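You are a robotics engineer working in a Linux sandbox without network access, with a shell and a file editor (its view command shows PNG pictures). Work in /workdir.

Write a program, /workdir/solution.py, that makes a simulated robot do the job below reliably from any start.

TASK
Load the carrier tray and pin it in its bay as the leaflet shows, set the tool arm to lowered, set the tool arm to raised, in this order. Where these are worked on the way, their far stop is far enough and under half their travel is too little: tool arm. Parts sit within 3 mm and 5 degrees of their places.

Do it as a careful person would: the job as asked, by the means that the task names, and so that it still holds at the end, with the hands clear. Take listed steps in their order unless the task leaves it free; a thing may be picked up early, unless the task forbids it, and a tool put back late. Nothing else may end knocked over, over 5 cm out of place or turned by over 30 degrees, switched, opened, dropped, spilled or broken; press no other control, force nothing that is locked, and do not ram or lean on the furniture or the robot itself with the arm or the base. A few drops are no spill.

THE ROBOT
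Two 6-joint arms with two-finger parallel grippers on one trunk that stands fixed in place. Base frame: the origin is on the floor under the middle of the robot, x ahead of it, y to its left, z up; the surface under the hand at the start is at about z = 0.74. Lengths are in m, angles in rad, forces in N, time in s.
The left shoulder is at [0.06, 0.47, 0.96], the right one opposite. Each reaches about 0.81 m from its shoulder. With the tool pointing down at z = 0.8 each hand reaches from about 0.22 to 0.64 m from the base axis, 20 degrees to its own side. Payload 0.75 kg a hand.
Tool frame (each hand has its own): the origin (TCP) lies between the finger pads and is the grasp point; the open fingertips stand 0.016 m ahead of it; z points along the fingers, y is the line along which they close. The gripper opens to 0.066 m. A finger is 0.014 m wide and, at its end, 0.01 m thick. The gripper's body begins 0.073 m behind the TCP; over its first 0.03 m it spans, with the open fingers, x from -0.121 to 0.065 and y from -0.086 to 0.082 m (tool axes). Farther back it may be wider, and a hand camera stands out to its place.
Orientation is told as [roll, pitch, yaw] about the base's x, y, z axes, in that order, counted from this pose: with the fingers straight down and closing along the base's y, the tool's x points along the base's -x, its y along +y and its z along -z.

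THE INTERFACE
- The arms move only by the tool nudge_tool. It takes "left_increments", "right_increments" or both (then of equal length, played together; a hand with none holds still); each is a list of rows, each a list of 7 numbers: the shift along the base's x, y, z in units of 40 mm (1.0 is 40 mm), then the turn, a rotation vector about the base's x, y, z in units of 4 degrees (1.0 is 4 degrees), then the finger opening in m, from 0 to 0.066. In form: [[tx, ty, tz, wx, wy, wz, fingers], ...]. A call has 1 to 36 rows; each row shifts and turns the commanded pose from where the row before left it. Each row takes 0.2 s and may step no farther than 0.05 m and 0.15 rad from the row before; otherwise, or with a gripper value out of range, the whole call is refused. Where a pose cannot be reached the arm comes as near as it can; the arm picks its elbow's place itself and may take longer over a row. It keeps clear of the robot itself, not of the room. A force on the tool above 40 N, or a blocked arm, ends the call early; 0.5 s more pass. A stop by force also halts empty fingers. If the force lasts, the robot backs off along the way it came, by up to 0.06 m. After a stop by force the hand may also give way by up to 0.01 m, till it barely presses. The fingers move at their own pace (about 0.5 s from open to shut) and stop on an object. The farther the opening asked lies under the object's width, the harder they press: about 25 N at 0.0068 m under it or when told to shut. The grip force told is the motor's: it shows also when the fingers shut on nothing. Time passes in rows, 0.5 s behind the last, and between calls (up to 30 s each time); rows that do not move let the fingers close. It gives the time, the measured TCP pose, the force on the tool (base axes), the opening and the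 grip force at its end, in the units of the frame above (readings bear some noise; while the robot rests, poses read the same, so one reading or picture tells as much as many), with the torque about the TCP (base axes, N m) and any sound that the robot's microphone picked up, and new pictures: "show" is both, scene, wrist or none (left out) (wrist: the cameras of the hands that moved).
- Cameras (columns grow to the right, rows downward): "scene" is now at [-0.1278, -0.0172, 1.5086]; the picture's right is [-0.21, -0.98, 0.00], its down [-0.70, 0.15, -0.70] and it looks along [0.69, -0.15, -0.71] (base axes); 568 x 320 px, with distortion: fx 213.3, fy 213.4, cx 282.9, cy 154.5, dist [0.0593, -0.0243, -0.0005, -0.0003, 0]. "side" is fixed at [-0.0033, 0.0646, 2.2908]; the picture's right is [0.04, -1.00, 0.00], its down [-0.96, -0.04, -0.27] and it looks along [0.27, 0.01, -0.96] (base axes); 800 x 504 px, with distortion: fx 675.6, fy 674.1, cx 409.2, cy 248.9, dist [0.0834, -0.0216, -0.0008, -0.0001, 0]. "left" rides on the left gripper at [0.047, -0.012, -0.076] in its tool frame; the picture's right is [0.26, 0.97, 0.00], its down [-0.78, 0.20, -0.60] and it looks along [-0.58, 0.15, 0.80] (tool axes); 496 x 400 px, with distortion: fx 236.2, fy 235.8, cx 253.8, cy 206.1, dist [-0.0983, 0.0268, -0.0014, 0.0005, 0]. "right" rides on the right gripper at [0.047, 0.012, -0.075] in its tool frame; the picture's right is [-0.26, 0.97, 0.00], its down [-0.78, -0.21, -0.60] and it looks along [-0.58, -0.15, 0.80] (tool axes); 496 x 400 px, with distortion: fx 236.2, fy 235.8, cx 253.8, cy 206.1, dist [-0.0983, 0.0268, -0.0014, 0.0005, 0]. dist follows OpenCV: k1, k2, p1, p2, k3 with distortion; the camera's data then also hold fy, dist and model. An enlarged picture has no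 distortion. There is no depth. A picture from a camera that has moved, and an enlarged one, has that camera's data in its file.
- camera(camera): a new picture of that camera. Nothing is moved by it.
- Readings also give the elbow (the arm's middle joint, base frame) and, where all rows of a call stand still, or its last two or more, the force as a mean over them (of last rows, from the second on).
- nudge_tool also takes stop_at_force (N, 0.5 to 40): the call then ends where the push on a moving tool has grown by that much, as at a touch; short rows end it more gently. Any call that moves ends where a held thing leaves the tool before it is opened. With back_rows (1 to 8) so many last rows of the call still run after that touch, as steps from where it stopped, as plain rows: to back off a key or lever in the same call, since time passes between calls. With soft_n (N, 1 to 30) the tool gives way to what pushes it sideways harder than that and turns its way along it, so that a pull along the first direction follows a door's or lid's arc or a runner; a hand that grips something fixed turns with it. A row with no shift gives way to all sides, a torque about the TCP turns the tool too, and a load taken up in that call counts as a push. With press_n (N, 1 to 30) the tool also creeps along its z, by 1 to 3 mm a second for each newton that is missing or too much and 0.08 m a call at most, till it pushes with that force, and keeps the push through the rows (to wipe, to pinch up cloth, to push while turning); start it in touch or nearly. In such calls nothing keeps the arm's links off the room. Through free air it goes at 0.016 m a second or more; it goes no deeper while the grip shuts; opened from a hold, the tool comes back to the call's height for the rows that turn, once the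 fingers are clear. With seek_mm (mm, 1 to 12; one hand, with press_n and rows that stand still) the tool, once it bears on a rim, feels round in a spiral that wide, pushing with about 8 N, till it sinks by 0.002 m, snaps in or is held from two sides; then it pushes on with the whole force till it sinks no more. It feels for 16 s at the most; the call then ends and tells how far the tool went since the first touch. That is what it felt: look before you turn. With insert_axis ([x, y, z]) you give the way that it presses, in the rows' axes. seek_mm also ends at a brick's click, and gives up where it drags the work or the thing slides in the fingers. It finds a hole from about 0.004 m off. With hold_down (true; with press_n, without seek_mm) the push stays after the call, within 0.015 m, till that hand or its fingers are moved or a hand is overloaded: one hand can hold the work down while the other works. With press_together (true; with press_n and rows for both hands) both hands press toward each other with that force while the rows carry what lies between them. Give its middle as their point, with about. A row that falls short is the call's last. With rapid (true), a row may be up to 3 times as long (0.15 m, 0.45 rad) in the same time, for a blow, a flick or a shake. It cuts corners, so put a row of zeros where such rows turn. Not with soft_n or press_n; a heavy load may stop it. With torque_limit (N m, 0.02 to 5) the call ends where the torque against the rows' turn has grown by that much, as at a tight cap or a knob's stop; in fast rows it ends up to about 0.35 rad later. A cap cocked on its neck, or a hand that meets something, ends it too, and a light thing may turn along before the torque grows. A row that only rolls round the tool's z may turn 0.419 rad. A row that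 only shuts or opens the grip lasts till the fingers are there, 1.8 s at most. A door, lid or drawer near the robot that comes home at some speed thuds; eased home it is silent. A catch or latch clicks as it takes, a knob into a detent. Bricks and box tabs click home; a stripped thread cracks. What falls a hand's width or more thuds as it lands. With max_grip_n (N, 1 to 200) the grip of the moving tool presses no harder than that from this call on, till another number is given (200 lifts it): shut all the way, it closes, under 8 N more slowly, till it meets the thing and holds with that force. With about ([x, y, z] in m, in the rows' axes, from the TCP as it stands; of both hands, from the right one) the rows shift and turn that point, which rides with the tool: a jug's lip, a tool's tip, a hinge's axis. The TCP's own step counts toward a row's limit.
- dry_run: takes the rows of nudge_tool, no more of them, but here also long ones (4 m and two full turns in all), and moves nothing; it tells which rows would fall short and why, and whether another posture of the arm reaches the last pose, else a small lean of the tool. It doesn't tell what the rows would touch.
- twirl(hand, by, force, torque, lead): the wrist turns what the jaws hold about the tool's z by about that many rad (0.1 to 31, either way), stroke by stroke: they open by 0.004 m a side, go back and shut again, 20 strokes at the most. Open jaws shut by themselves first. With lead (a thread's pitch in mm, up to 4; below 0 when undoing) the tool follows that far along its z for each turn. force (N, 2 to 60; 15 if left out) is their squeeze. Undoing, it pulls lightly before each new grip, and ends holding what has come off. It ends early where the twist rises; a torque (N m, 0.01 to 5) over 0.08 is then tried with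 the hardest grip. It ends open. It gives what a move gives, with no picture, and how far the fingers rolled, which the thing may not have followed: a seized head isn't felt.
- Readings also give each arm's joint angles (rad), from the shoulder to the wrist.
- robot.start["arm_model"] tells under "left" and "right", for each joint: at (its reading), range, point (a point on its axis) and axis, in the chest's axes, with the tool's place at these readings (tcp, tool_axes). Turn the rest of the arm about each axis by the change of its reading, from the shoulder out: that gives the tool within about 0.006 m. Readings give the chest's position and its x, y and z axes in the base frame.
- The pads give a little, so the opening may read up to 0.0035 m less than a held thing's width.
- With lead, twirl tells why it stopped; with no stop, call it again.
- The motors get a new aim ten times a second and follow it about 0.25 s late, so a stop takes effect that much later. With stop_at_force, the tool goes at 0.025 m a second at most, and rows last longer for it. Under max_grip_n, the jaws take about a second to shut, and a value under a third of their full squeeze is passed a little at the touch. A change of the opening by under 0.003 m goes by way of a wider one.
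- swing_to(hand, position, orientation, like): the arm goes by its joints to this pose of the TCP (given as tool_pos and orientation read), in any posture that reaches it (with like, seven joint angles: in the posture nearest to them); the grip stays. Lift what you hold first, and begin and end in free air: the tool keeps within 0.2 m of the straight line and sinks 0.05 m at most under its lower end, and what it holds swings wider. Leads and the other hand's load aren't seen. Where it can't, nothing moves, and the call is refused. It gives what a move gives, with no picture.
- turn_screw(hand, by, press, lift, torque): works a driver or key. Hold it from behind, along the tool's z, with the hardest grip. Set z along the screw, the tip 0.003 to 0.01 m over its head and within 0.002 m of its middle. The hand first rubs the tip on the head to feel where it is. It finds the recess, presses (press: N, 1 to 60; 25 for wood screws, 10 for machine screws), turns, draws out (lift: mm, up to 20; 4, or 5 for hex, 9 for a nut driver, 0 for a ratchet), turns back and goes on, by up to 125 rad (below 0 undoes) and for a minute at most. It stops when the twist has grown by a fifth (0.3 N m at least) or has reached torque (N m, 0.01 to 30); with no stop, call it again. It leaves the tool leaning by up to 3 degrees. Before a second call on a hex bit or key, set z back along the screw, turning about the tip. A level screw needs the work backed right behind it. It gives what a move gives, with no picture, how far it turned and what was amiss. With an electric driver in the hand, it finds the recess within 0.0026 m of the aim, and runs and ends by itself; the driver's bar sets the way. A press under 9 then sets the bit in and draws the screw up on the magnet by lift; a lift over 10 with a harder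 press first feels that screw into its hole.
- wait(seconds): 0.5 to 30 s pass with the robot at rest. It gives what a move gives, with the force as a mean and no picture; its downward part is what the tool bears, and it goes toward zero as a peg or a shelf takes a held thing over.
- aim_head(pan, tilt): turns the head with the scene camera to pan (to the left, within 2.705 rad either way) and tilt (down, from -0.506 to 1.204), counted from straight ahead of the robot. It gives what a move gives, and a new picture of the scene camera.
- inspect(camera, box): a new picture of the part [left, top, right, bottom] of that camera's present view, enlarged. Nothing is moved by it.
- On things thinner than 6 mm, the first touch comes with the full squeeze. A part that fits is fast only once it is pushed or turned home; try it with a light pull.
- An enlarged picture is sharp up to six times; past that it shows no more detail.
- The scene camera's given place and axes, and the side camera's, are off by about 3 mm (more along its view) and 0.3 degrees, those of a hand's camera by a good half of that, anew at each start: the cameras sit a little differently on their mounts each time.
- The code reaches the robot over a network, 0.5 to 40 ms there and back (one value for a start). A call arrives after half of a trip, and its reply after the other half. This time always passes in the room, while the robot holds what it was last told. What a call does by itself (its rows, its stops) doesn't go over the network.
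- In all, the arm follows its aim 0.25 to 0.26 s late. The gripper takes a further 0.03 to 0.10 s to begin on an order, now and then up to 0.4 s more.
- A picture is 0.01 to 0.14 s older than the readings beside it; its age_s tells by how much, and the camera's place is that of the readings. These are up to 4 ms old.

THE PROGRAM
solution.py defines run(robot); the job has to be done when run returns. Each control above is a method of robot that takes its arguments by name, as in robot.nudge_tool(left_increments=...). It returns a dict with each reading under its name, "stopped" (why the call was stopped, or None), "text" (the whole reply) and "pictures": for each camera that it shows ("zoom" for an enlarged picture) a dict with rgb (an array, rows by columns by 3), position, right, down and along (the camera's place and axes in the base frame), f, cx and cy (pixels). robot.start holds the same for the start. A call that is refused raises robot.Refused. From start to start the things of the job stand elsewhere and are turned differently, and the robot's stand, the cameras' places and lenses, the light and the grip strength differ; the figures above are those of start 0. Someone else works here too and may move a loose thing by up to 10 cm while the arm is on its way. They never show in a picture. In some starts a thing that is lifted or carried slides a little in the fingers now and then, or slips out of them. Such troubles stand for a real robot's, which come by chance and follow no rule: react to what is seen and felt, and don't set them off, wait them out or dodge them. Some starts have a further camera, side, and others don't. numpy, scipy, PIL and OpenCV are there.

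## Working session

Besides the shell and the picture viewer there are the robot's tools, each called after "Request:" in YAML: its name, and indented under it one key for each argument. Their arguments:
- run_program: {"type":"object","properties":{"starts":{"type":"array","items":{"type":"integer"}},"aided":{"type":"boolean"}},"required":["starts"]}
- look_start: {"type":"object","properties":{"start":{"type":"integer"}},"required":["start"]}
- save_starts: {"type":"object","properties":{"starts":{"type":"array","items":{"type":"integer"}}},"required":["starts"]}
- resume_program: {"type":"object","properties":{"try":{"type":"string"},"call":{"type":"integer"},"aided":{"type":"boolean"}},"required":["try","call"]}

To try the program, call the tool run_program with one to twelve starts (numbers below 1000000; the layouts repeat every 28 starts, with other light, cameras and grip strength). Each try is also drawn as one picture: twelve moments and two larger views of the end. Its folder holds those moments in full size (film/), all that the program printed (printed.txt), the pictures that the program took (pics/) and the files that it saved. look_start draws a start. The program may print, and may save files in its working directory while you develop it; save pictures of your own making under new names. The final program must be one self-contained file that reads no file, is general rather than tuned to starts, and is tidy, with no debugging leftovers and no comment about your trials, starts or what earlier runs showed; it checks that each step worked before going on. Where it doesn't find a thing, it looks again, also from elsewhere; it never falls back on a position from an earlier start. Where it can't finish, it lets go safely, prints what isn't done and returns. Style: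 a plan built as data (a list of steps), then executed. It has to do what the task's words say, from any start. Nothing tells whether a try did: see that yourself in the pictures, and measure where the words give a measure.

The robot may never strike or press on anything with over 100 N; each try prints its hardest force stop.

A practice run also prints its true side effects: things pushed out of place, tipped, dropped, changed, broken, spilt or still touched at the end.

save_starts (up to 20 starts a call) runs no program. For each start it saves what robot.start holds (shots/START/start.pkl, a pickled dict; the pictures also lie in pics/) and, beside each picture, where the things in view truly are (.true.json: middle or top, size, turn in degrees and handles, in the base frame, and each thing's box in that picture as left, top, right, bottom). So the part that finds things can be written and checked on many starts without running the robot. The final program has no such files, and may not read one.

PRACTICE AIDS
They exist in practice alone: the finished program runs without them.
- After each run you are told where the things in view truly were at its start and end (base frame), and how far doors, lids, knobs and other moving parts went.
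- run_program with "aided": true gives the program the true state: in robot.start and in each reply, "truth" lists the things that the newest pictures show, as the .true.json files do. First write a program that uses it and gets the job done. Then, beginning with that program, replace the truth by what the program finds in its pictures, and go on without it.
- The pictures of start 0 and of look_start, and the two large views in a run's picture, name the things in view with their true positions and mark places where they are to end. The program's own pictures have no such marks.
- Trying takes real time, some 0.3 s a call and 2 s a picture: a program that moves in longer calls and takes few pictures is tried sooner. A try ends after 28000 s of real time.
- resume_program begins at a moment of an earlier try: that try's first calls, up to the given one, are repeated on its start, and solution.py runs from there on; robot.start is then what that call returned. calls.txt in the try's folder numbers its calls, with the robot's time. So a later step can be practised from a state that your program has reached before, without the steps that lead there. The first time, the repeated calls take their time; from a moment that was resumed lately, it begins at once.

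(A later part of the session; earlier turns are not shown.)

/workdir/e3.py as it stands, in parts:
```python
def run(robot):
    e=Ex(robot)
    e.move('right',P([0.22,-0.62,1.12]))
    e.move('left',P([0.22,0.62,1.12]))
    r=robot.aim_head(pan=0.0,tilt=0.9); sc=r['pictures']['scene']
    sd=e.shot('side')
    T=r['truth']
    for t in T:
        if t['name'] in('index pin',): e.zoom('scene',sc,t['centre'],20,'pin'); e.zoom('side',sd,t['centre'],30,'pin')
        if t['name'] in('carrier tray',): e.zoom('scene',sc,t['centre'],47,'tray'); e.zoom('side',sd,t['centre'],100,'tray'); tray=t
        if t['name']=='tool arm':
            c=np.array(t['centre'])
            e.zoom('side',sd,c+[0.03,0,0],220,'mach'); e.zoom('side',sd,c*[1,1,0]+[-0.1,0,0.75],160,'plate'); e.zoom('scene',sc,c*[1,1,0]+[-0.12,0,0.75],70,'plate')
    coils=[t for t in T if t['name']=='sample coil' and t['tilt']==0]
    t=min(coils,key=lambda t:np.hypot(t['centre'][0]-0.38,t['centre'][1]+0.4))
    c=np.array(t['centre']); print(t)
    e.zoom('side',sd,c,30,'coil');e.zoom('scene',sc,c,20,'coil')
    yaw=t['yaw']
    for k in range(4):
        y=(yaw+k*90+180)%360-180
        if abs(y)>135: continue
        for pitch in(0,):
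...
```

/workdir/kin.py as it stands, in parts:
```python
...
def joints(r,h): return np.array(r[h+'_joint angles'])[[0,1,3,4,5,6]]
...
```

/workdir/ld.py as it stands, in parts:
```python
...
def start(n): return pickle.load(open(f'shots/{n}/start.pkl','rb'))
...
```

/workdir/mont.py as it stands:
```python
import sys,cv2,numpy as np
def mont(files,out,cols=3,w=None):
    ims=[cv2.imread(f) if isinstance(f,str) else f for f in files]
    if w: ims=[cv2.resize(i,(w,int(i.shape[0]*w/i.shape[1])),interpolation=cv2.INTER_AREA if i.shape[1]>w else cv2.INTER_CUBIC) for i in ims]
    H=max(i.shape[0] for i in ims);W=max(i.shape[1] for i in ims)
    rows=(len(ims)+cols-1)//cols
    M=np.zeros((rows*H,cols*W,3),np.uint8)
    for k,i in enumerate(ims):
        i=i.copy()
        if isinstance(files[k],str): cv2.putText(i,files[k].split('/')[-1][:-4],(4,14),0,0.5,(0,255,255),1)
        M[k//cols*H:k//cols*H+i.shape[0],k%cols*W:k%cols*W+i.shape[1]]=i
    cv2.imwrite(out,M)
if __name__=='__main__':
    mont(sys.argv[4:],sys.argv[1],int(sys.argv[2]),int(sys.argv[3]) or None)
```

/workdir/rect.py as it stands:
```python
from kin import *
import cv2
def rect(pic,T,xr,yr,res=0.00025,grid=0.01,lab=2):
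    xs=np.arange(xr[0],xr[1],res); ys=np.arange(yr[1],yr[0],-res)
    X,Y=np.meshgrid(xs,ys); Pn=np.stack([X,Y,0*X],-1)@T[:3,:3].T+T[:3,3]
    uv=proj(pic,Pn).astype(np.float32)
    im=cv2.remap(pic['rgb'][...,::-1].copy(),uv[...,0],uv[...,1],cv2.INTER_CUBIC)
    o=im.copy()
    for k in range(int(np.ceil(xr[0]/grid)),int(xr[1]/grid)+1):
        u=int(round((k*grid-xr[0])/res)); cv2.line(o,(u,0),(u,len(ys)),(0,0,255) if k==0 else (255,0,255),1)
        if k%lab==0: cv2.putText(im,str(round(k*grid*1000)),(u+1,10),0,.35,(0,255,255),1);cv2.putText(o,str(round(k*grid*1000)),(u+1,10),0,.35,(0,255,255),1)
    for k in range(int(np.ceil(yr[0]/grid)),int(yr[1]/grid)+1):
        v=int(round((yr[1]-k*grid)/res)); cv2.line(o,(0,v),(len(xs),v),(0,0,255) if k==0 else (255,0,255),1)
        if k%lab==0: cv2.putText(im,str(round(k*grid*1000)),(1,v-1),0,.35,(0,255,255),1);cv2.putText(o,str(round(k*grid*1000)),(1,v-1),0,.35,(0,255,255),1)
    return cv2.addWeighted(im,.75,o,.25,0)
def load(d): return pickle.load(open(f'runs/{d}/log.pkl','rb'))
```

View /workdir/pics/m.png

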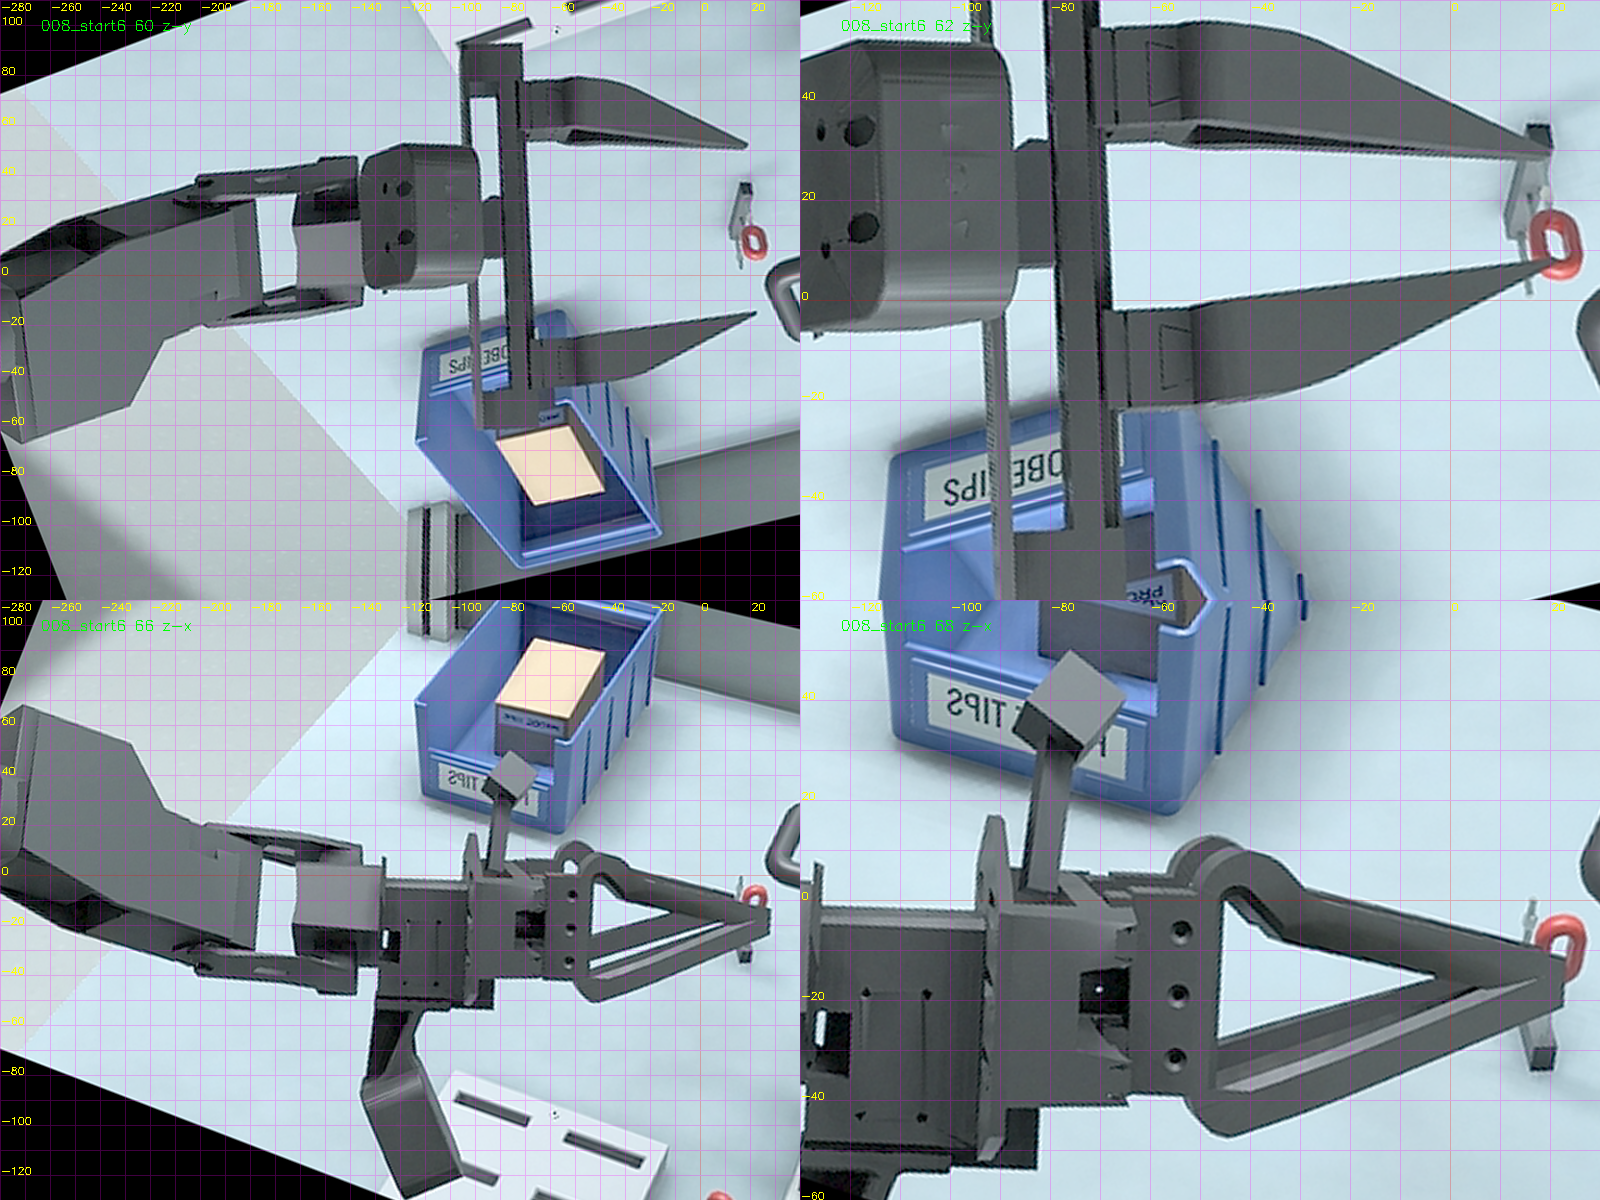

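```bash
cd /workdir
cat > watchdog.py <<'E'
import threading as _th, os as _os, sys as _sys, faulthandler as _fh
def _bark():
    print('WATCHDOG'); _sys.stdout.flush()
    try: _fh.dump_traceback()
    except Exception: pass
    _os._exit(3)
_t=_th.Timer(WATCH,_bark); _t.daemon=True; _t.start()
E
ls -d runs/008*; python3 - <<'E'
from rect import *
np.set_printoptions(precision=1,suppress=True,linewidth=200)
for d in('008_start6','008_start16'):
  L=load(d)
  for l in L:
    if l['kind']=='move' and 'qc' in l:
        q=joints(l['r'],'left'); print(l['tag'][:4].ljust(4),np.round(q[[1,2,4]],1),'dir',np.sign(l['dq']).astype(int),'e',(l['qc']-q)*1000)
E
```

```text
runs/008_start13
runs/008_start15
runs/008_start16
runs/008_start6
view [0.6 1.4 1.4] dir [ 1  1 -1  1 -1  1] e [  1.6   1.  -26.   -2.1   2.   12. ]
view [0.4 1.8 1.1] dir [ 1 -1  1 -1 -1 -1] e [ -0.3 -43.1   6.3  -2.4   0.1  -5.5]
view [-0.3  2.4  0.6] dir [ 1 -1  1 -1 -1  1] e [  0.8 -33.9   7.4  -6.2  -4.1  12.2]
view [0.2 1.7 1.3] dir [-1  1 -1  1  1 -1] e [ -5.3   1.6 -28.8   3.5  16.8  -4.3]
smal [0.3 1.7 1.3] dir [-1  1  1  1  1 -1] e [ -1.3 -11.4   6.2   2.5   8.8   3.7]
view [-0.1  2.4  0.6] dir [-1 -1  1  1 -1 -1] e [ -2.1 -29.3   4.4   7.9  -4.4   2.7]
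view [0.2 1.9 1.2] dir [-1  1 -1 -1  1  1] e [ -4.7  -1.5 -21.9   1.9  14.1   6.5]
view [0.4 1.6 1.3] dir [ 1  1 -1 -1  1  1] e [  1.8  -7.7 -11.5  -4.9   6.2  -0.6]
view [0.2 1.9 1. ] dir [-1 -1  1  1 -1 -1] e [ -3.  -46.5  13.6   5.2  -5.8 -10.5]
smal [0.1 1.9 1.1] dir [ 1 -1 -1  1  1  1] e [  1.  -31.5 -17.4   3.2   6.2   0.5]
view [0.7 1.2 1.5] dir [-1  1 -1  1  1  1] e [ -1.9  -8.5 -15.2   1.6   7.4  12.9]
view [0.1 2.2 0.6] dir [ 1 -1  1 -1 -1 -1] e [  3.6 -36.1   5.1  -0.3  -3.9  -7. ]
view [0.4 1.7 1.1] dir [-1  1 -1  1  1  1] e [ -3.6  -5.5 -14.6   5.7   4.7   6.4]
view [0.  2.1 0.8] dir [ 1 -1  1 -1 -1 -1] e [  5.3 -27.4  -4.   -8.2  -2.2   4. ]
smal [0.1 2.2 0.8] dir [-1  1  1  1  1 -1] e [ -8.7  -1.4  -2.    3.8   9.8 -11. ]
view [0.1 1.9 1. ] dir [-1  1 -1  1  1  1] e [ -1.7  -1.2 -21.3  -0.    7.   14. ]
view [0.6 1.3 1.5] dir [ 1  1 -1 -1  1 -1] e [  1.4  -6.1 -15.5  -4.4   1.   -4.9]
view [-0.2  2.4  0.7] dir [ 1 -1  1 -1 -1 -1] e [  4.6 -21.9   0.4  -4.4  -1.7   1.6]
view [0.3 1.9 0.9] dir [-1  1 -1  1  1  1] e [  2.6  -5.2 -16.5   2.2   4.7  18. ]
smal [0.3 1.9 1. ] dir [ 1  1 -1  1  1  1] e [  4.6  -1.2 -21.5   6.2   8.7   8. ]
view [0.2 1.7 1.3] dir [ 1 -1 -1 -1  1 -1] e [  7.  -36.1 -21.2  -3.    9.6  -1. ]
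view [-0.3  2.4  0.6] dir [-1 -1  1  1 -1 -1] e [  2.1 -20.2  -5.1  -8.    2.8  15.2]
view [0.  2.1 0.8] dir [ 1  1 -1 -1  1  1] e [  4.4  -0.1 -23.4  -4.    8.6   7.8]
view [0.8 1.2 1.7] dir [ 1  1 -1 -1  1 -1] e [  2.3  -2.8 -21.8  -2.3  12.1  -8.2]
smal [0.8 1.2 1.7] dir [-1  1 -1 -1  1  1] e [ -4.7   4.2 -28.8  -5.3   9.1   1.8]
view [0.3 2.  0.8] dir [-1 -1  1  1 -1  1] e [  2.3 -33.2   3.3   3.1 -10.2  10.2]
view [0.1 2.1 0.8] dir [-1 -1  1  1 -1  1] e [  3.5 -30.6  -1.9   4.2  -4.   14.9]
     [-0.4  1.8  1.8] dir [-1 -1 -1 -1  1 -1] e [ 10.8 -23.6  -5.7  -0.   -2.1  12.8]
view [0.4 1.7 1.2] dir [ 1  1 -1  1 -1  1] e [  3.8   0.1 -22.5   0.9   7.1   6.1]
view [0.2 2.  1.1] dir [ 1 -1  1 -1 -1 -1] e [  6.7 -38.2   3.7  -6.1  -2.2   1.2]
view [-0.4  2.6  0.8] dir [ 1 -1  1 -1 -1  1] e [  0.4 -14.3  -1.1  -9.   -9.9   4.6]
view [-0.   2.   1.2] dir [-1  1 -1  1  1 -1] e [ -9.5   6.  -22.3   6.2  13.1  -9.8]
smal [0.1 2.  1.2] dir [-1  1  1  1  1 -1] e [-10.5  -2.   -1.3   4.2  18.1  -8.8]
view [-0.3  2.5  0.6] dir [ 1 -1  1 -1 -1 -1] e [ -0.6 -28.6   4.9   2.   -6.  -17.9]
view [-0.3  2.7  0.6] dir [-1 -1  1  1  1 -1] e [ -4.5 -24.4   5.8  10.6   6.3   4.8]
view [0.4 1.5 1.5] dir [ 1  1 -1 -1  1  1] e [  3.1  -8.2 -11.3  -1.5   5.9  11.2]
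view [0.  2.2 1.1] dir [-1 -1  1  1 -1 -1] e [ -1.6 -34.    5.1   4.4  -3.6   1.8]
smal [-0.   2.3  1.1] dir [ 1 -1  1  1 -1 -1] e [  3.4 -28.    1.1   7.4  -1.6  -1.2]
view [-0.   2.2  1. ] dir [ 1 -1 -1 -1 -1  1] e [ 12.4 -28.4 -18.1  -4.5   6.8  11.8]
view [0.3 2.  1.3] dir [-1  1 -1  1  1  1] e [ -2.2  -0.2 -10.8   9.4   3.7   7.2]
view [0.5 1.6 1.4] dir [ 1  1 -1 -1  1  1] e [  3.4  -4.1 -16.5  -1.5   7.6   8.4]
view [0.  2.4 0.7] dir [ 1 -1  1 -1 -1 -1] e [  2.3 -35.3   9.   -2.1  -8.   -8. ]
smal [-0.1  2.4  0.7] dir [-1 -1  1 -1  1  1] e [  1.3 -30.3   1.   -1.1   4.    7. ]
view [0.2 1.8 1.3] dir [ 1  1 -1  1  1  1] e [ 1.3 -3.  -7.6  3.2 -2.8  7.4]
view [0.4 1.7 1.3] dir [-1  1 -1  1 -1  1] e [-6.8 -1.6 -8.9  6.2 -5.1  3.5]
view [-0.1  2.2  0.9] dir [-1 -1  1  1 -1  1] e [ -4.2 -30.2   0.2  -0.1  -0.1  11.3]
view [0.4 1.7 1.3] dir [ 1  1 -1 -1  1 -1] e [  1.6   1.9 -23.4  -3.9  10.2  -3.9]
smal [0.3 1.6 1.3] dir [ 1 -1 -1  1 -1 -1] e [  1.6 -41.1 -16.4   3.1  -3.8  -4.9]
view [-0.1  2.6  0.3] dir [ 1 -1  1  1 -1 -1] e [  0.2 -31.5   7.8   9.4  -9.1 -13.6]
view [0.1 2.  1.2] dir [-1  1 -1  1  1  1] e [ -4.1  -6.5 -12.6   5.1   7.    9. ]
view [0.  1.9 1.2] dir [ 1 -1 -1 -1  1 -1] e [  8.1 -40.9  -9.3  -7.5   4.3  -2.4]
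view [-0.6  2.6  0.7] dir [-1 -1  1  1 -1 -1] e [ -6.8 -17.4   4.    5.5  -4.6  -8.8]
smal [-0.6  2.7  0.6] dir [-1 -1  1 -1 -1  1] e [-11.8 -24.4   6.   -0.5   0.4  -2.8]
view [0.5 1.4 1.5] dir [ 1  1 -1 -1  1  1] e [  0.1  -6.6 -13.6   0.    9.9   6.4]
view [0.2 2.1 1.1] dir [-1 -1  1  1 -1 -1] e [-10.4 -37.6   6.3   9.2   5.  -13.1]
     [-0.4  1.8  1.8] dir [-1 -1 -1 -1  1  1] e [-25.2 -25.6 -26.7  -0.   16.9 -13.2]
```

```bash
mkdir -p /workdir/src; cd /workdir/src; cat > a_head.py <<'E'
"""Loads the carrier tray, pins it in its bay and works the tool arm down and up."""
import itertools
from dataclasses import dataclass, field

import cv2
import numpy as np
from scipy.optimize import least_squares
from scipy.spatial import ConvexHull
from scipy.spatial.transform import Rotation

MM = 0.001
DEG = np.pi / 180
EX, EY, EZ = np.eye(3)


class Trouble(Exception):
    """A step didn't work; the message says what was seen or felt."""


# ---------------------------------------------------------------- rigid motions

def turn(vector):
    return cv2.Rodrigues(np.asarray(vector, float))[0]


def turn_of(matrix):
    return Rotation.from_matrix(matrix[:3, :3]).as_rotvec()


def pose(position=(0, 0, 0), rotation=np.eye(3)):
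    out = np.eye(4)
    out[:3, :3], out[:3, 3] = rotation, position
    return out


def shift(x=0.0, y=0.0, z=0.0):
    return pose((x, y, z))


def spin(axis, angle):
    return pose(rotation=turn(axis * angle))


def inverse(frame):
    return pose(-frame[:3, :3].T @ frame[:3, 3], frame[:3, :3].T)


def carry(frame, points):
    return np.asarray(points) @ frame[:3, :3].T + frame[:3, 3]


def unit(vectors):
    return vectors / (np.linalg.norm(vectors, axis=-1, keepdims=True) + 1e-12)


def heading(frame):
    return np.arctan2(frame[1, 0], frame[0, 0])


def lean(frame):
    return np.arccos(np.clip(frame[2, 2], -1, 1))


def apart(a, b, point=(0, 0, 0)):
    """How far a point of a thing moves between two of its poses, and the angle between them."""
    return np.linalg.norm(carry(a, point) - carry(b, point)), np.linalg.norm(turn_of(inverse(a) @ b))


def between(a, b, share):
    return pose(a[:3, 3] + share * (b[:3, 3] - a[:3, 3]), turn(share * turn_of(b @ inverse(a))) @ a[:3, :3])


def corners(low, high):
    return np.array(list(itertools.product(*zip(low, high))), float)
E
cat > b_shapes.py <<'E'


# ---------------------------------------------------------------- shapes of the things

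DARK, RED, BLUE, CREAM, BRIGHT, ANY = range(6)      # how the inside of an outline differs from its outside


class Solid:
    """A convex body that hides what lies behind it."""

    def __init__(self, points, planes=None):
        self.points = np.asarray(points, float)
        self.planes = np.unique(ConvexHull(self.points).equations.round(6), axis=0) if planes is None else planes

    def at(self, frame):
        normals = self.planes[:, :3] @ frame[:3, :3].T
        return Solid(carry(frame, self.points), np.c_[normals, self.planes[:, 3] - normals @ frame[:3, 3]])

    def hides(self, points, eye):
        start = points @ self.planes[:, :3].T + self.planes[:, 3]
        end = self.planes[:, :3] @ eye + self.planes[:, 3]
        share = start / np.where(start == end, 1e-12, start - end)
        enter = np.where(start > end, share, -np.inf).max(1)
        leave = np.where(start <= end, share, np.inf).min(1)
        return np.maximum(enter, 0) < np.minimum(leave, 1)


class Shape:
    """Points along the edges by which a thing is seen. It is built in mm and gives its outline in m."""

    def __init__(self, middle, spacing):
        self.middle, self.spacing = np.array(middle) * MM, spacing
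        self.rows, self.solids = [], []

    def add(self, path, kind, radius=0.0, out=EZ, face=EZ, other=-EZ):
        for a, b in zip(np.array(path, float), np.array(path[1:], float)):
            count = max(1, round(np.linalg.norm(b - a) / self.spacing))
            for share in (np.arange(count) + 0.5) / count:
                self.rows.append(np.r_[(a + share * (b - a)) * MM, unit(b - a), out, face, other, radius * MM, kind])
        self.table = np.array(self.rows)

    def rim(self, path, kind, face=EZ):
        """An edge on a face, with the inside on the left of the path."""
        for a, b in zip(np.array(path, float), np.array(path[1:], float)):
            self.add([a, b], kind, out=unit(np.cross(b - a, face)), face=face, other=-face)

    def tube(self, path, radius, kind):
        for side in (1, -1):
            self.add(path, kind, radius=side * radius)

    def block(self, low, high, kind):
        size = np.array([low, high], float)
        for along in range(3):
            i, j = (along + 1) % 3, (along + 2) % 3
            for a, b in itertools.product((0, 1), repeat=2):
                ends = size.copy()
                ends[:, i], ends[:, j] = size[a, i], size[b, j]
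                first, second = np.eye(3)[i] * (2 * a - 1), np.eye(3)[j] * (2 * b - 1)
                self.add(ends, kind, out=unit(first + second), face=first, other=second)
                for row in self.rows[-max(1, round((size[1, along] - size[0, along]) / self.spacing)):]:
                    row[16] += 0.5
        self.table = np.array(self.rows)
        self.hide(corners(size[0] + 0.3, size[1] - 0.3))

    def hide(self, points):
        self.solids.append(Solid(np.asarray(points) * MM))
E
echo
```

```text
(no output)
```

```bash
cd /workdir/src; cat > b_shapes.py <<'E'


# ---------------------------------------------------------------- shapes of the things

DARK, RED, BLUE, CREAM, BRIGHT, ANY = range(6)      # how the inside of an outline differs from its outside
NONE = np.zeros(3)


class Solid:
    """A convex body that hides what lies behind it."""

    def __init__(self, points, planes=None):
        self.points = np.asarray(points, float)
        self.planes = np.unique(ConvexHull(self.points).equations.round(6), axis=0) if planes is None else planes

    def at(self, frame):
        normals = self.planes[:, :3] @ frame[:3, :3].T
        return Solid(carry(frame, self.points), np.c_[normals, self.planes[:, 3] - normals @ frame[:3, 3]])

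    def hides(self, points, eye):
        start = points @ self.planes[:, :3].T + self.planes[:, 3]
        end = self.planes[:, :3] @ eye + self.planes[:, 3]
        share = start / np.where(start == end, 1e-12, start - end)
        enter = np.where(start > end, share, -np.inf).max(1)
        leave = np.where(start <= end, share, np.inf).min(1)
        return np.maximum(enter, 0) < np.minimum(leave, 1)


class Shape:
    """Points along the edges by which a thing is seen. It is built in mm and gives its outline in m."""

    def __init__(self, middle, spacing):
        self.middle, self.spacing = np.array(middle) * MM, spacing
        self.table, self.solids = np.zeros((0, 18)), []

    def edge(self, a, b, kind, out=NONE, faces=(NONE, NONE), shown=0, radius=0.0):
        """An edge that is seen where just so many of its two faces are shown to the eye."""
        a, b = np.array(a, float), np.array(b, float)
        count = max(1, round(np.linalg.norm(b - a) / self.spacing))
        rows = [np.r_[(a + share * (b - a)) * MM, unit(b - a), out, faces[0], faces[1], shown, radius * MM, kind]
                for share in (np.arange(count) + 0.5) / count]
        self.table = np.vstack([self.table] + rows)

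    def rim(self, path, kind, face=EZ):
        """A line on a face, with the inside on the left of the path."""
        for a, b in zip(np.array(path, float), np.array(path[1:], float)):
            self.edge(a, b, kind, unit(np.cross(b - a, face)), (face, NONE), 1)

    def tube(self, path, radius, kind):
        for (a, b), side in itertools.product(zip(path, path[1:]), (1, -1)):
            self.edge(a, b, kind, radius=side * radius)

    def prism(self, loop, low, high, kind, crease=None, upright=True):
        """A body between two heights, over a convex anticlockwise loop."""
        loop = np.array(loop, float)
        ring = [np.c_[loop, np.full(len(loop), z)] for z in (low, high)]
        sides = unit(np.cross(np.roll(ring[0], -1, 0) - ring[0], EZ))
        for k, side in enumerate(sides):
            after = (k + 1) % len(loop)
            self.edge(ring[0][k], ring[0][after], kind, unit(side - EZ), (side, -EZ), 1)
            self.edge(ring[1][k], ring[1][after], kind, unit(side + EZ), (side, EZ), 1)
            if crease is not None:
                self.edge(ring[1][k], ring[1][after], crease, unit(side - EZ), (side, EZ), 2)
            if upright:
                self.edge(ring[0][k], ring[1][k], kind, unit(side + sides[k - 1]), (side, sides[k - 1]), 1)
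        body = np.vstack(ring)
        self.hide(body - 0.3 * np.sign(body - body.mean(0)))

    def hide(self, points):
        self.solids.append(Solid(np.asarray(points) * MM))

    def outline(self, eye):
        """The edge points that an eye sees, with each one's direction, outward direction and kind."""
        points, along, out, first, second = self.table[:, :15].reshape(-1, 5, 3).transpose(1, 0, 2)
        shown, radius, kind = self.table[:, 15:].T
        sight = unit(eye - points)
        across = np.cross(along, sight)
        keep = ((first * sight).sum(1) > 0).astype(int) + ((second * sight).sum(1) > 0) == shown
        keep &= np.linalg.norm(across, axis=1) > 0.2
        across = unit(across) * radius[:, None]
        points, out = points + across, out + unit(across)
        for solid in self.solids:
            keep[keep] = ~solid.hides(points[keep], eye)
        return points[keep], along[keep], out[keep], kind[keep].astype(int)


def oblong(x0, x1, y0, y1):
    return [(x0, y0), (x1, y0), (x1, y1), (x0, y1)]


def circle(radius, x=0.0, y=0.0, count=20):
    return [(x + radius * np.cos(a), y + radius * np.sin(a)) for a in np.arange(count) * 2 * np.pi / count]


def closed(loop, z):
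    return [(x, y, z) for x, y in list(loop) + [loop[0]]]


def coil_shape(colour, spacing, bar=(22.5, 3.8, 9.0), post=(19.0, 1.3, 36.0), ring=(55.0, 5.5, 3.0, 3.5)):
    """A coil stands on its bar, which lies along x, with the ring over the +x end."""
    shape = Shape((8, 0, 30), spacing)
    shape.prism(oblong(-bar[0], bar[0], -bar[1], bar[1]), 0, bar[2], DARK)
    for x in (-post[0], 0, post[0]):
        shape.tube([(x, 0, bar[2] + 1), (x, 0, post[2] - 13)], post[1], ANY)
    height, bend, wire, straight = ring
    arc = [(bend * np.cos(a), bend * np.sin(a) + straight) for a in np.linspace(0, np.pi, 7)]
    loop = arc + [(-y, -z) for y, z in arc]
    path = np.array([(post[0], y, height + z) for y, z in loop + loop[:1]])
    shape.tube(path, wire, colour)
    ball = (wire - 0.4) * np.vstack([np.eye(3), -np.eye(3), unit(corners((-1, -1, -1), (1, 1, 1)))])
    for k in range(0, 14, 2):
        shape.hide((path[k:k + 3, None] + ball).reshape(-1, 3))
    return shape


def pin_shape(spacing, shaft=(4.0, 17.0), head=(10.0, 41.0)):
    """The pin stands on its tip."""
    shape = Shape((0, 0, 26), spacing)
    shape.tube([(0, 0, 1.5), (0, 0, shaft[1] - 1)], shaft[0], ANY)
    shape.tube([(0, 0, shaft[1] + 2), (0, 0, head[1] - 2)], head[0], RED)
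    shape.prism(circle(head[0] - 0.7), shaft[1] + 0.6, head[1] - 0.6, RED, upright=False)
    shape.prism(circle(shaft[0] - 0.5, count=10), 0.4, shaft[1], ANY, upright=False)
    return shape


POCKETS = [(x, y) for y in (22, -22) for x in (-61, 0, 61)]     # far row first, from the left


def tray_shape(spacing, body=(98.0, 46.0, 18.0), pocket=(25.0, 5.4), tongue=(18.0, 160.0, 8.0), knob=(9.0, 98.0, 15.0, 36.0), hole=(142.0, 4.6)):
    """The tray's origin is under the middle of its body; the tongue points along -y."""
    shape = Shape((0, -20, 15), spacing)
    shape.prism(oblong(-body[0], body[0], -body[1], body[1]), 0, body[2], CREAM, BRIGHT)
    shape.prism(oblong(-tongue[0], tongue[0], -tongue[1], -body[1] + 2), 0, tongue[2], CREAM, BRIGHT, upright=False)
    shape.prism(oblong(-knob[0], knob[0], -knob[1] - knob[2], -knob[1] + knob[2]), tongue[2], knob[3], DARK)
    shape.rim(closed(circle(hole[1], 0, -hole[0], 10), tongue[2]), DARK)
    for x, y in POCKETS:
        shape.rim(closed(oblong(x - pocket[0], x + pocket[0], y - pocket[1], y + pocket[1]), body[2]), DARK)
    return shape


def bay_shape(spacing, plate=(118.0, -250.0, 60.0, 10.0), guide=(99.0, 113.0, 47.0, -53.0, -82.0, 106.0, 22.0), hole=(142.0, 4.6)):
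    """The bay's origin is on the bench under the middle of the tray's body when home; its axes are the tray's."""
    shape = Shape((0, -90, 10), spacing)
    shape.rim(closed(oblong(-plate[0], plate[0], plate[1], plate[2]), plate[3])[:2], ANY)
    shape.rim([(plate[0], plate[1], plate[3]), (plate[0], guide[4] - 5, plate[3])], ANY)
    shape.rim([(-plate[0], guide[4] - 5, plate[3]), (-plate[0], plate[1], plate[3])], ANY)
    shape.rim(closed(circle(hole[1], 0, -hole[0], 10), plate[3]), DARK)
    inner, outer, back, bend, front, flare, top = guide
    loop = [(flare, front), (outer, front), (outer, back + 10), (inner, back + 10), (inner, bend)]
    shape.prism(loop, plate[3], top, DARK)
    shape.prism([(-x, y) for x, y in loop[::-1]], plate[3], top, DARK)
    shape.prism(oblong(-inner - 2, inner + 2, back, back + 10), plate[3], top, DARK)
    return shape
E
cat > c_vision.py <<'E'


# ---------------------------------------------------------------- finding shapes in pictures

@dataclass
class Match:
    frame: np.ndarray       # the thing's pose
    score: float            # the share of its visible outline that lies on edges of the picture
    count: int              # how many outline points were visible


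class View:
    """A picture with its camera's pose, and the solids that may stand in the way."""

    def __init__(self, picture, frame=None, solids=()):
        given = pose(picture["position"], np.array([picture["right"], picture["down"], picture["along"]]).T)
        given[:3, :3] = Rotation.from_matrix(given[:3, :3]).as_matrix()
        self.frame = given if frame is None else frame
        self.focal = np.array([picture["f"], picture.get("fy", picture["f"])])
        self.centre = np.array([picture["cx"], picture["cy"]])
        self.bend = np.array(picture.get("dist", [0, 0]))[:2]
        self.rgb, self.solids = picture["rgb"], list(solids)
        self.size = np.array(self.rgb.shape[1::-1])
        red, green, blue = cv2.GaussianBlur(self.rgb.astype(np.float32), (0, 0), 0.7).transpose(2, 0, 1)
        total = red + green + blue + 45
        light = 0.55 * total ** 0.3
        self.layers = np.dstack([-light, 1.8 * (red - green) / total, 3.0 * (blue - green) / total,
                                 3.0 * (red - blue) / total, light, light])
        self.slopes = None

    def project(self, points):
        local = carry(inverse(self.frame), points)
        flat = local[..., :2] / np.maximum(local[..., 2:], 1e-3)
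        square = np.minimum((flat ** 2).sum(-1, keepdims=True), 3.0)
        return self.centre + self.focal * flat * (1 + self.bend[0] * square + self.bend[1] * square ** 2)

    def rays(self, pixels):
        flat = target = (np.asarray(pixels, float) - self.centre) / self.focal
        for _ in range(5):
            square = (flat ** 2).sum(-1, keepdims=True)
            flat = target / (1 + self.bend[0] * square + self.bend[1] * square ** 2)
        return unit(np.concatenate([flat, np.ones_like(flat[..., :1])], -1) @ self.frame[:3, :3].T)

    def on_level(self, pixels, z):
        rays = self.rays(pixels)
        return self.frame[:3, 3] + rays * (z - self.frame[2, 3]) / np.minimum(rays[..., 2:], -0.05)

    def holds(self, pixels, margin=2):
        return ((pixels >= margin) & (pixels < self.size - 1 - margin)).all(-1)

    def outline(self, shape, frame, clip=True):
        """A shape's visible outline: points in the room, pixels, outward normals in the picture, kinds."""
        eye = self.frame[:3, 3]
        points, along, out, kinds = shape.outline(carry(inverse(frame), eye))
        points, along, out = carry(frame, points), along @ frame[:3, :3].T, out @ frame[:3, :3].T
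        pixels = self.project(points)
        normals = unit(self.project(points + along * 1e-4) - pixels)[:, ::-1] * (1, -1)
        normals *= np.sign((normals * (self.project(points + out * 1e-4) - pixels)).sum(1, keepdims=True))
        keep = self.holds(pixels) if clip else np.ones(len(points), bool)
        for solid in self.solids if clip else ():
            keep[keep] = ~solid.hides(points[keep], eye)
        return points[keep], pixels[keep], normals[keep], kinds[keep]

    def edges_near(self, pixels, normals, kinds, reach):
        """The offset of the best edge along each normal, and its strength from 0 to 1."""
        steps = np.arange(-reach - 1, reach + 1.01, 0.5)
        spots = (pixels[:, None] + normals[:, None] * steps[:, None]).astype(np.float32)
        profile = np.zeros(spots.shape[:2], np.float32)
        for kind in np.unique(kinds):
            rows = kinds == kind
            profile[rows] = cv2.remap(np.ascontiguousarray(self.layers[..., kind]), spots[rows], None,
                                      cv2.INTER_LINEAR, borderMode=cv2.BORDER_REPLICATE)
        fall = profile[:, :-2] - profile[:, 2:]
        fall = np.where((kinds == ANY)[:, None], np.abs(fall), fall)
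        before, here, after = fall[:, :-2], fall[:, 1:-1], fall[:, 2:]
        steps = steps[2:-2]
        merit = np.where((here >= before) & (here > after), np.maximum(here, 0), 0) * np.exp(-0.5 * (steps / reach) ** 2)
        best, rows = merit.argmax(1), np.arange(len(pixels))
        before, here, after = before[rows, best], here[rows, best], after[rows, best]
        offsets = steps[best] + 0.25 * np.clip((after - before) / np.maximum(2 * here - before - after, 1e-6), -1, 1)
        here = np.where(merit[rows, best] > 0, here, 0)
        return offsets, here ** 2 / (here ** 2 + 0.025 ** 2)

    def agreement(self, pixels, normals, kinds, offsets, blur):
        """For each offset, how well the picture's slopes agree with an outline that is moved by it."""
        if self.slopes is None or self.slopes[0] != blur:
            soft = cv2.GaussianBlur(self.layers, (0, 0), blur)
            slope = np.stack([np.gradient(soft, axis=1), np.gradient(soft, axis=0)], -1)
            slope /= np.sqrt((slope ** 2).sum(-1, keepdims=True) + (0.025 / blur) ** 2)
            slope[[0, -1]] = slope[:, [0, -1]] = 0
            self.slopes = blur, np.ascontiguousarray(slope).view(np.complex64).ravel()
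        spots = np.rint(pixels).astype(np.int32) + np.rint(offsets).astype(np.int32)[:, None]
        index = (spots[..., 1].clip(0, self.size[1] - 1) * self.size[0] + spots[..., 0].clip(0, self.size[0] - 1)) * 6 + kinds
        slope = self.slopes[1][index]
        fall = -(slope.real * normals[:, 0].astype(np.float32) + slope.imag * normals[:, 1].astype(np.float32))
        return np.where(kinds == ANY, np.abs(fall), fall).mean(1)

    def fit(self, shape, frame, slack, reaches=(6, 4, 3, 2, 2), prior=None, axes=None):
        """Moves a shape onto the picture's edges. slack: how far it may be off the prior (m, rad), along the axes."""
        prior = frame if prior is None else prior
        axes = np.eye(3) if axes is None else axes
        stiffness = np.kron(np.eye(2), axes.T) / np.array(slack)[:, None]
        grain = max(1.0, self.focal[0] / 900)
        for reach in reaches:
            points, pixels, normals, kinds = self.outline(shape, frame)
            if len(points) < 8:
                return Match(frame, 0.0, len(points))
            offsets, strength = self.edges_near(pixels, normals, kinds, round(reach * grain))
            middle = carry(frame, shape.middle)
            pull = np.stack([((self.project(points + axis * 1e-5) - pixels) * normals).sum(1) / 1e-5 for axis in np.eye(3)], 1)
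            rates = np.c_[pull, np.cross(points - middle, pull)]
            away = stiffness @ np.r_[middle - carry(prior, shape.middle), turn_of(frame @ inverse(prior))]
            step = np.zeros(6)
            for spread in np.array([0.8, 0.5, 0.35, 0.3]) * reach * grain:
                weights = strength / (1 + ((offsets - rates @ step) / spread) ** 2) ** 2
                step = np.linalg.solve((rates.T * weights) @ rates + stiffness.T @ stiffness,
                                       (rates.T * weights) @ offsets - stiffness.T @ away)
            frame = pose(middle + step[:3], turn(step[3:])) @ pose(-middle) @ frame
        misses = (offsets - rates @ step) / grain
        return Match(frame, float(np.mean(strength * np.exp(-0.5 * (misses / 1.0) ** 2))), len(points))

    def swung(self, frame, point, pixel):
        """The pose turned about the camera so that this point of it shows at the pixel."""
        eye = self.frame[:3, 3]
        return pose(eye, turn(np.cross(unit(carry(frame, point) - eye), self.rays(pixel)))) @ pose(-eye) @ frame
E
cd ..; cat > mk.sh <<'E'
#!/bin/bash
# builds lib.py from src
cat src/*.py > lib.py
E
chmod +x mk.sh; ./mk.sh; cat > dv.py <<'E'
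from lib import *
import pickle
from mont import mont
np.set_printoptions(precision=2,suppress=True,linewidth=200)
def load(d): return pickle.load(open(f'runs/{d}/log.pkl','rb'))
def draw(view,items,s=2,crop=None,gamma=.8,text=''):
    im=(255*(view.rgb[...,::-1]/255.)**gamma).astype(np.uint8)
    im=cv2.resize(im,None,fx=s,fy=s,interpolation=cv2.INTER_CUBIC); allp=[]
    for it in items:
        shape,frame=it[:2]; col=it[2] if len(it)>2 else (0,255,0)
        _,px,n,k=view.outline(shape,frame); px=px*s+(s-1)/2; allp.append(px)
        for p in px: cv2.circle(im,tuple(np.int32(p*16)),14,col,-1,cv2.LINE_AA,4)
    if crop is not None and len(np.vstack(allp)):
        p=np.vstack(allp); a=np.maximum(p.min(0)-crop,0).astype(int); b=(p.max(0)+crop).astype(int); im=im[a[1]:b[1],a[0]:b[0]].copy()
    cv2.putText(im,text,(3,12),0,.45,(0,255,255),1)
    return im
def tpose(t,base=None):
    R=turn(EZ*t['yaw']*DEG); c=np.array(t['centre'])
    if t['name']=='carrier tray': return pose(c+R@[0,.057,-.018],R)
    if t['name']=='sample coil': return pose(np.r_[c[:2],t['foot_top_z'][0]],R)
    if t['name']=='index pin': return pose(np.r_[c[:2],t['foot_top_z'][0]],R)
    if t['name']=='tool arm': return pose([c[0],c[1]+.021,.74],turn(-EZ*np.pi/2))
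def rough(v,shape,T,rad=60,blur=2,yaws=(0,),step=2):
    best=(-9,None); g=np.mgrid[-rad:rad+1:step,-rad:rad+1:step].reshape(2,-1).T
    for y in yaws:
      for sc in (.9,1,1.1):
        F=T@spin(EZ,y*DEG); m=carry(F,shape.middle); F=pose((m-v.frame[:3,3])*(sc-1))@F
        _,px,n,k=v.outline(shape,F,False); a=v.agreement(px,n,k,g,blur); i=a.argmax()
        if a[i]>best[0]: best=(a[i],v.swung(F,shape.middle,v.project(carry(F,shape.middle))+g[i]))
    return best
LOOSE=[.03]*3+[.2]*3
E
cat > t1.py <<'E'
from dv import *
ims=[];D=[]
for d in('007_start9','007_start1'):
    L=load(d); T=[l['truth'] for l in L if l.get('truth')][0]
    t=min([t for t in T if t['name']=='sample coil' and t['tilt']==0],key=lambda t:np.hypot(t['centre'][0]-0.38,t['centre'][1]+0.4))
    col=RED if d.endswith('9') else BLUE
    sh=coil_shape(col,2)
    for l in L:
        if l.get('tag')=='coil' and l['box'] is not None:
            v=View(l['pic']); s,F=rough(v,sh,tpose(t),100,3,(-5,0,5),3)
            m=v.fit(sh,F,LOOSE if l['cam']=='right' else [.01]*3+[.02]*3,(12,8,6,4,3,3,2)); D.append((v,col,m.frame,l['cam']))
            ims.append(draw(v,[(sh,m.frame)],2 if l['cam']=='right' else 1.5,20,text=f'{s:.2f} {m.score:.2f}'))
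pickle.dump(D,open('coilviews.pkl','wb'))
mont(ims,'pics/m.png',5)
E
rm -f pics/m.png; timeout 100 python3 t1.py
```

```text
(no output)
```

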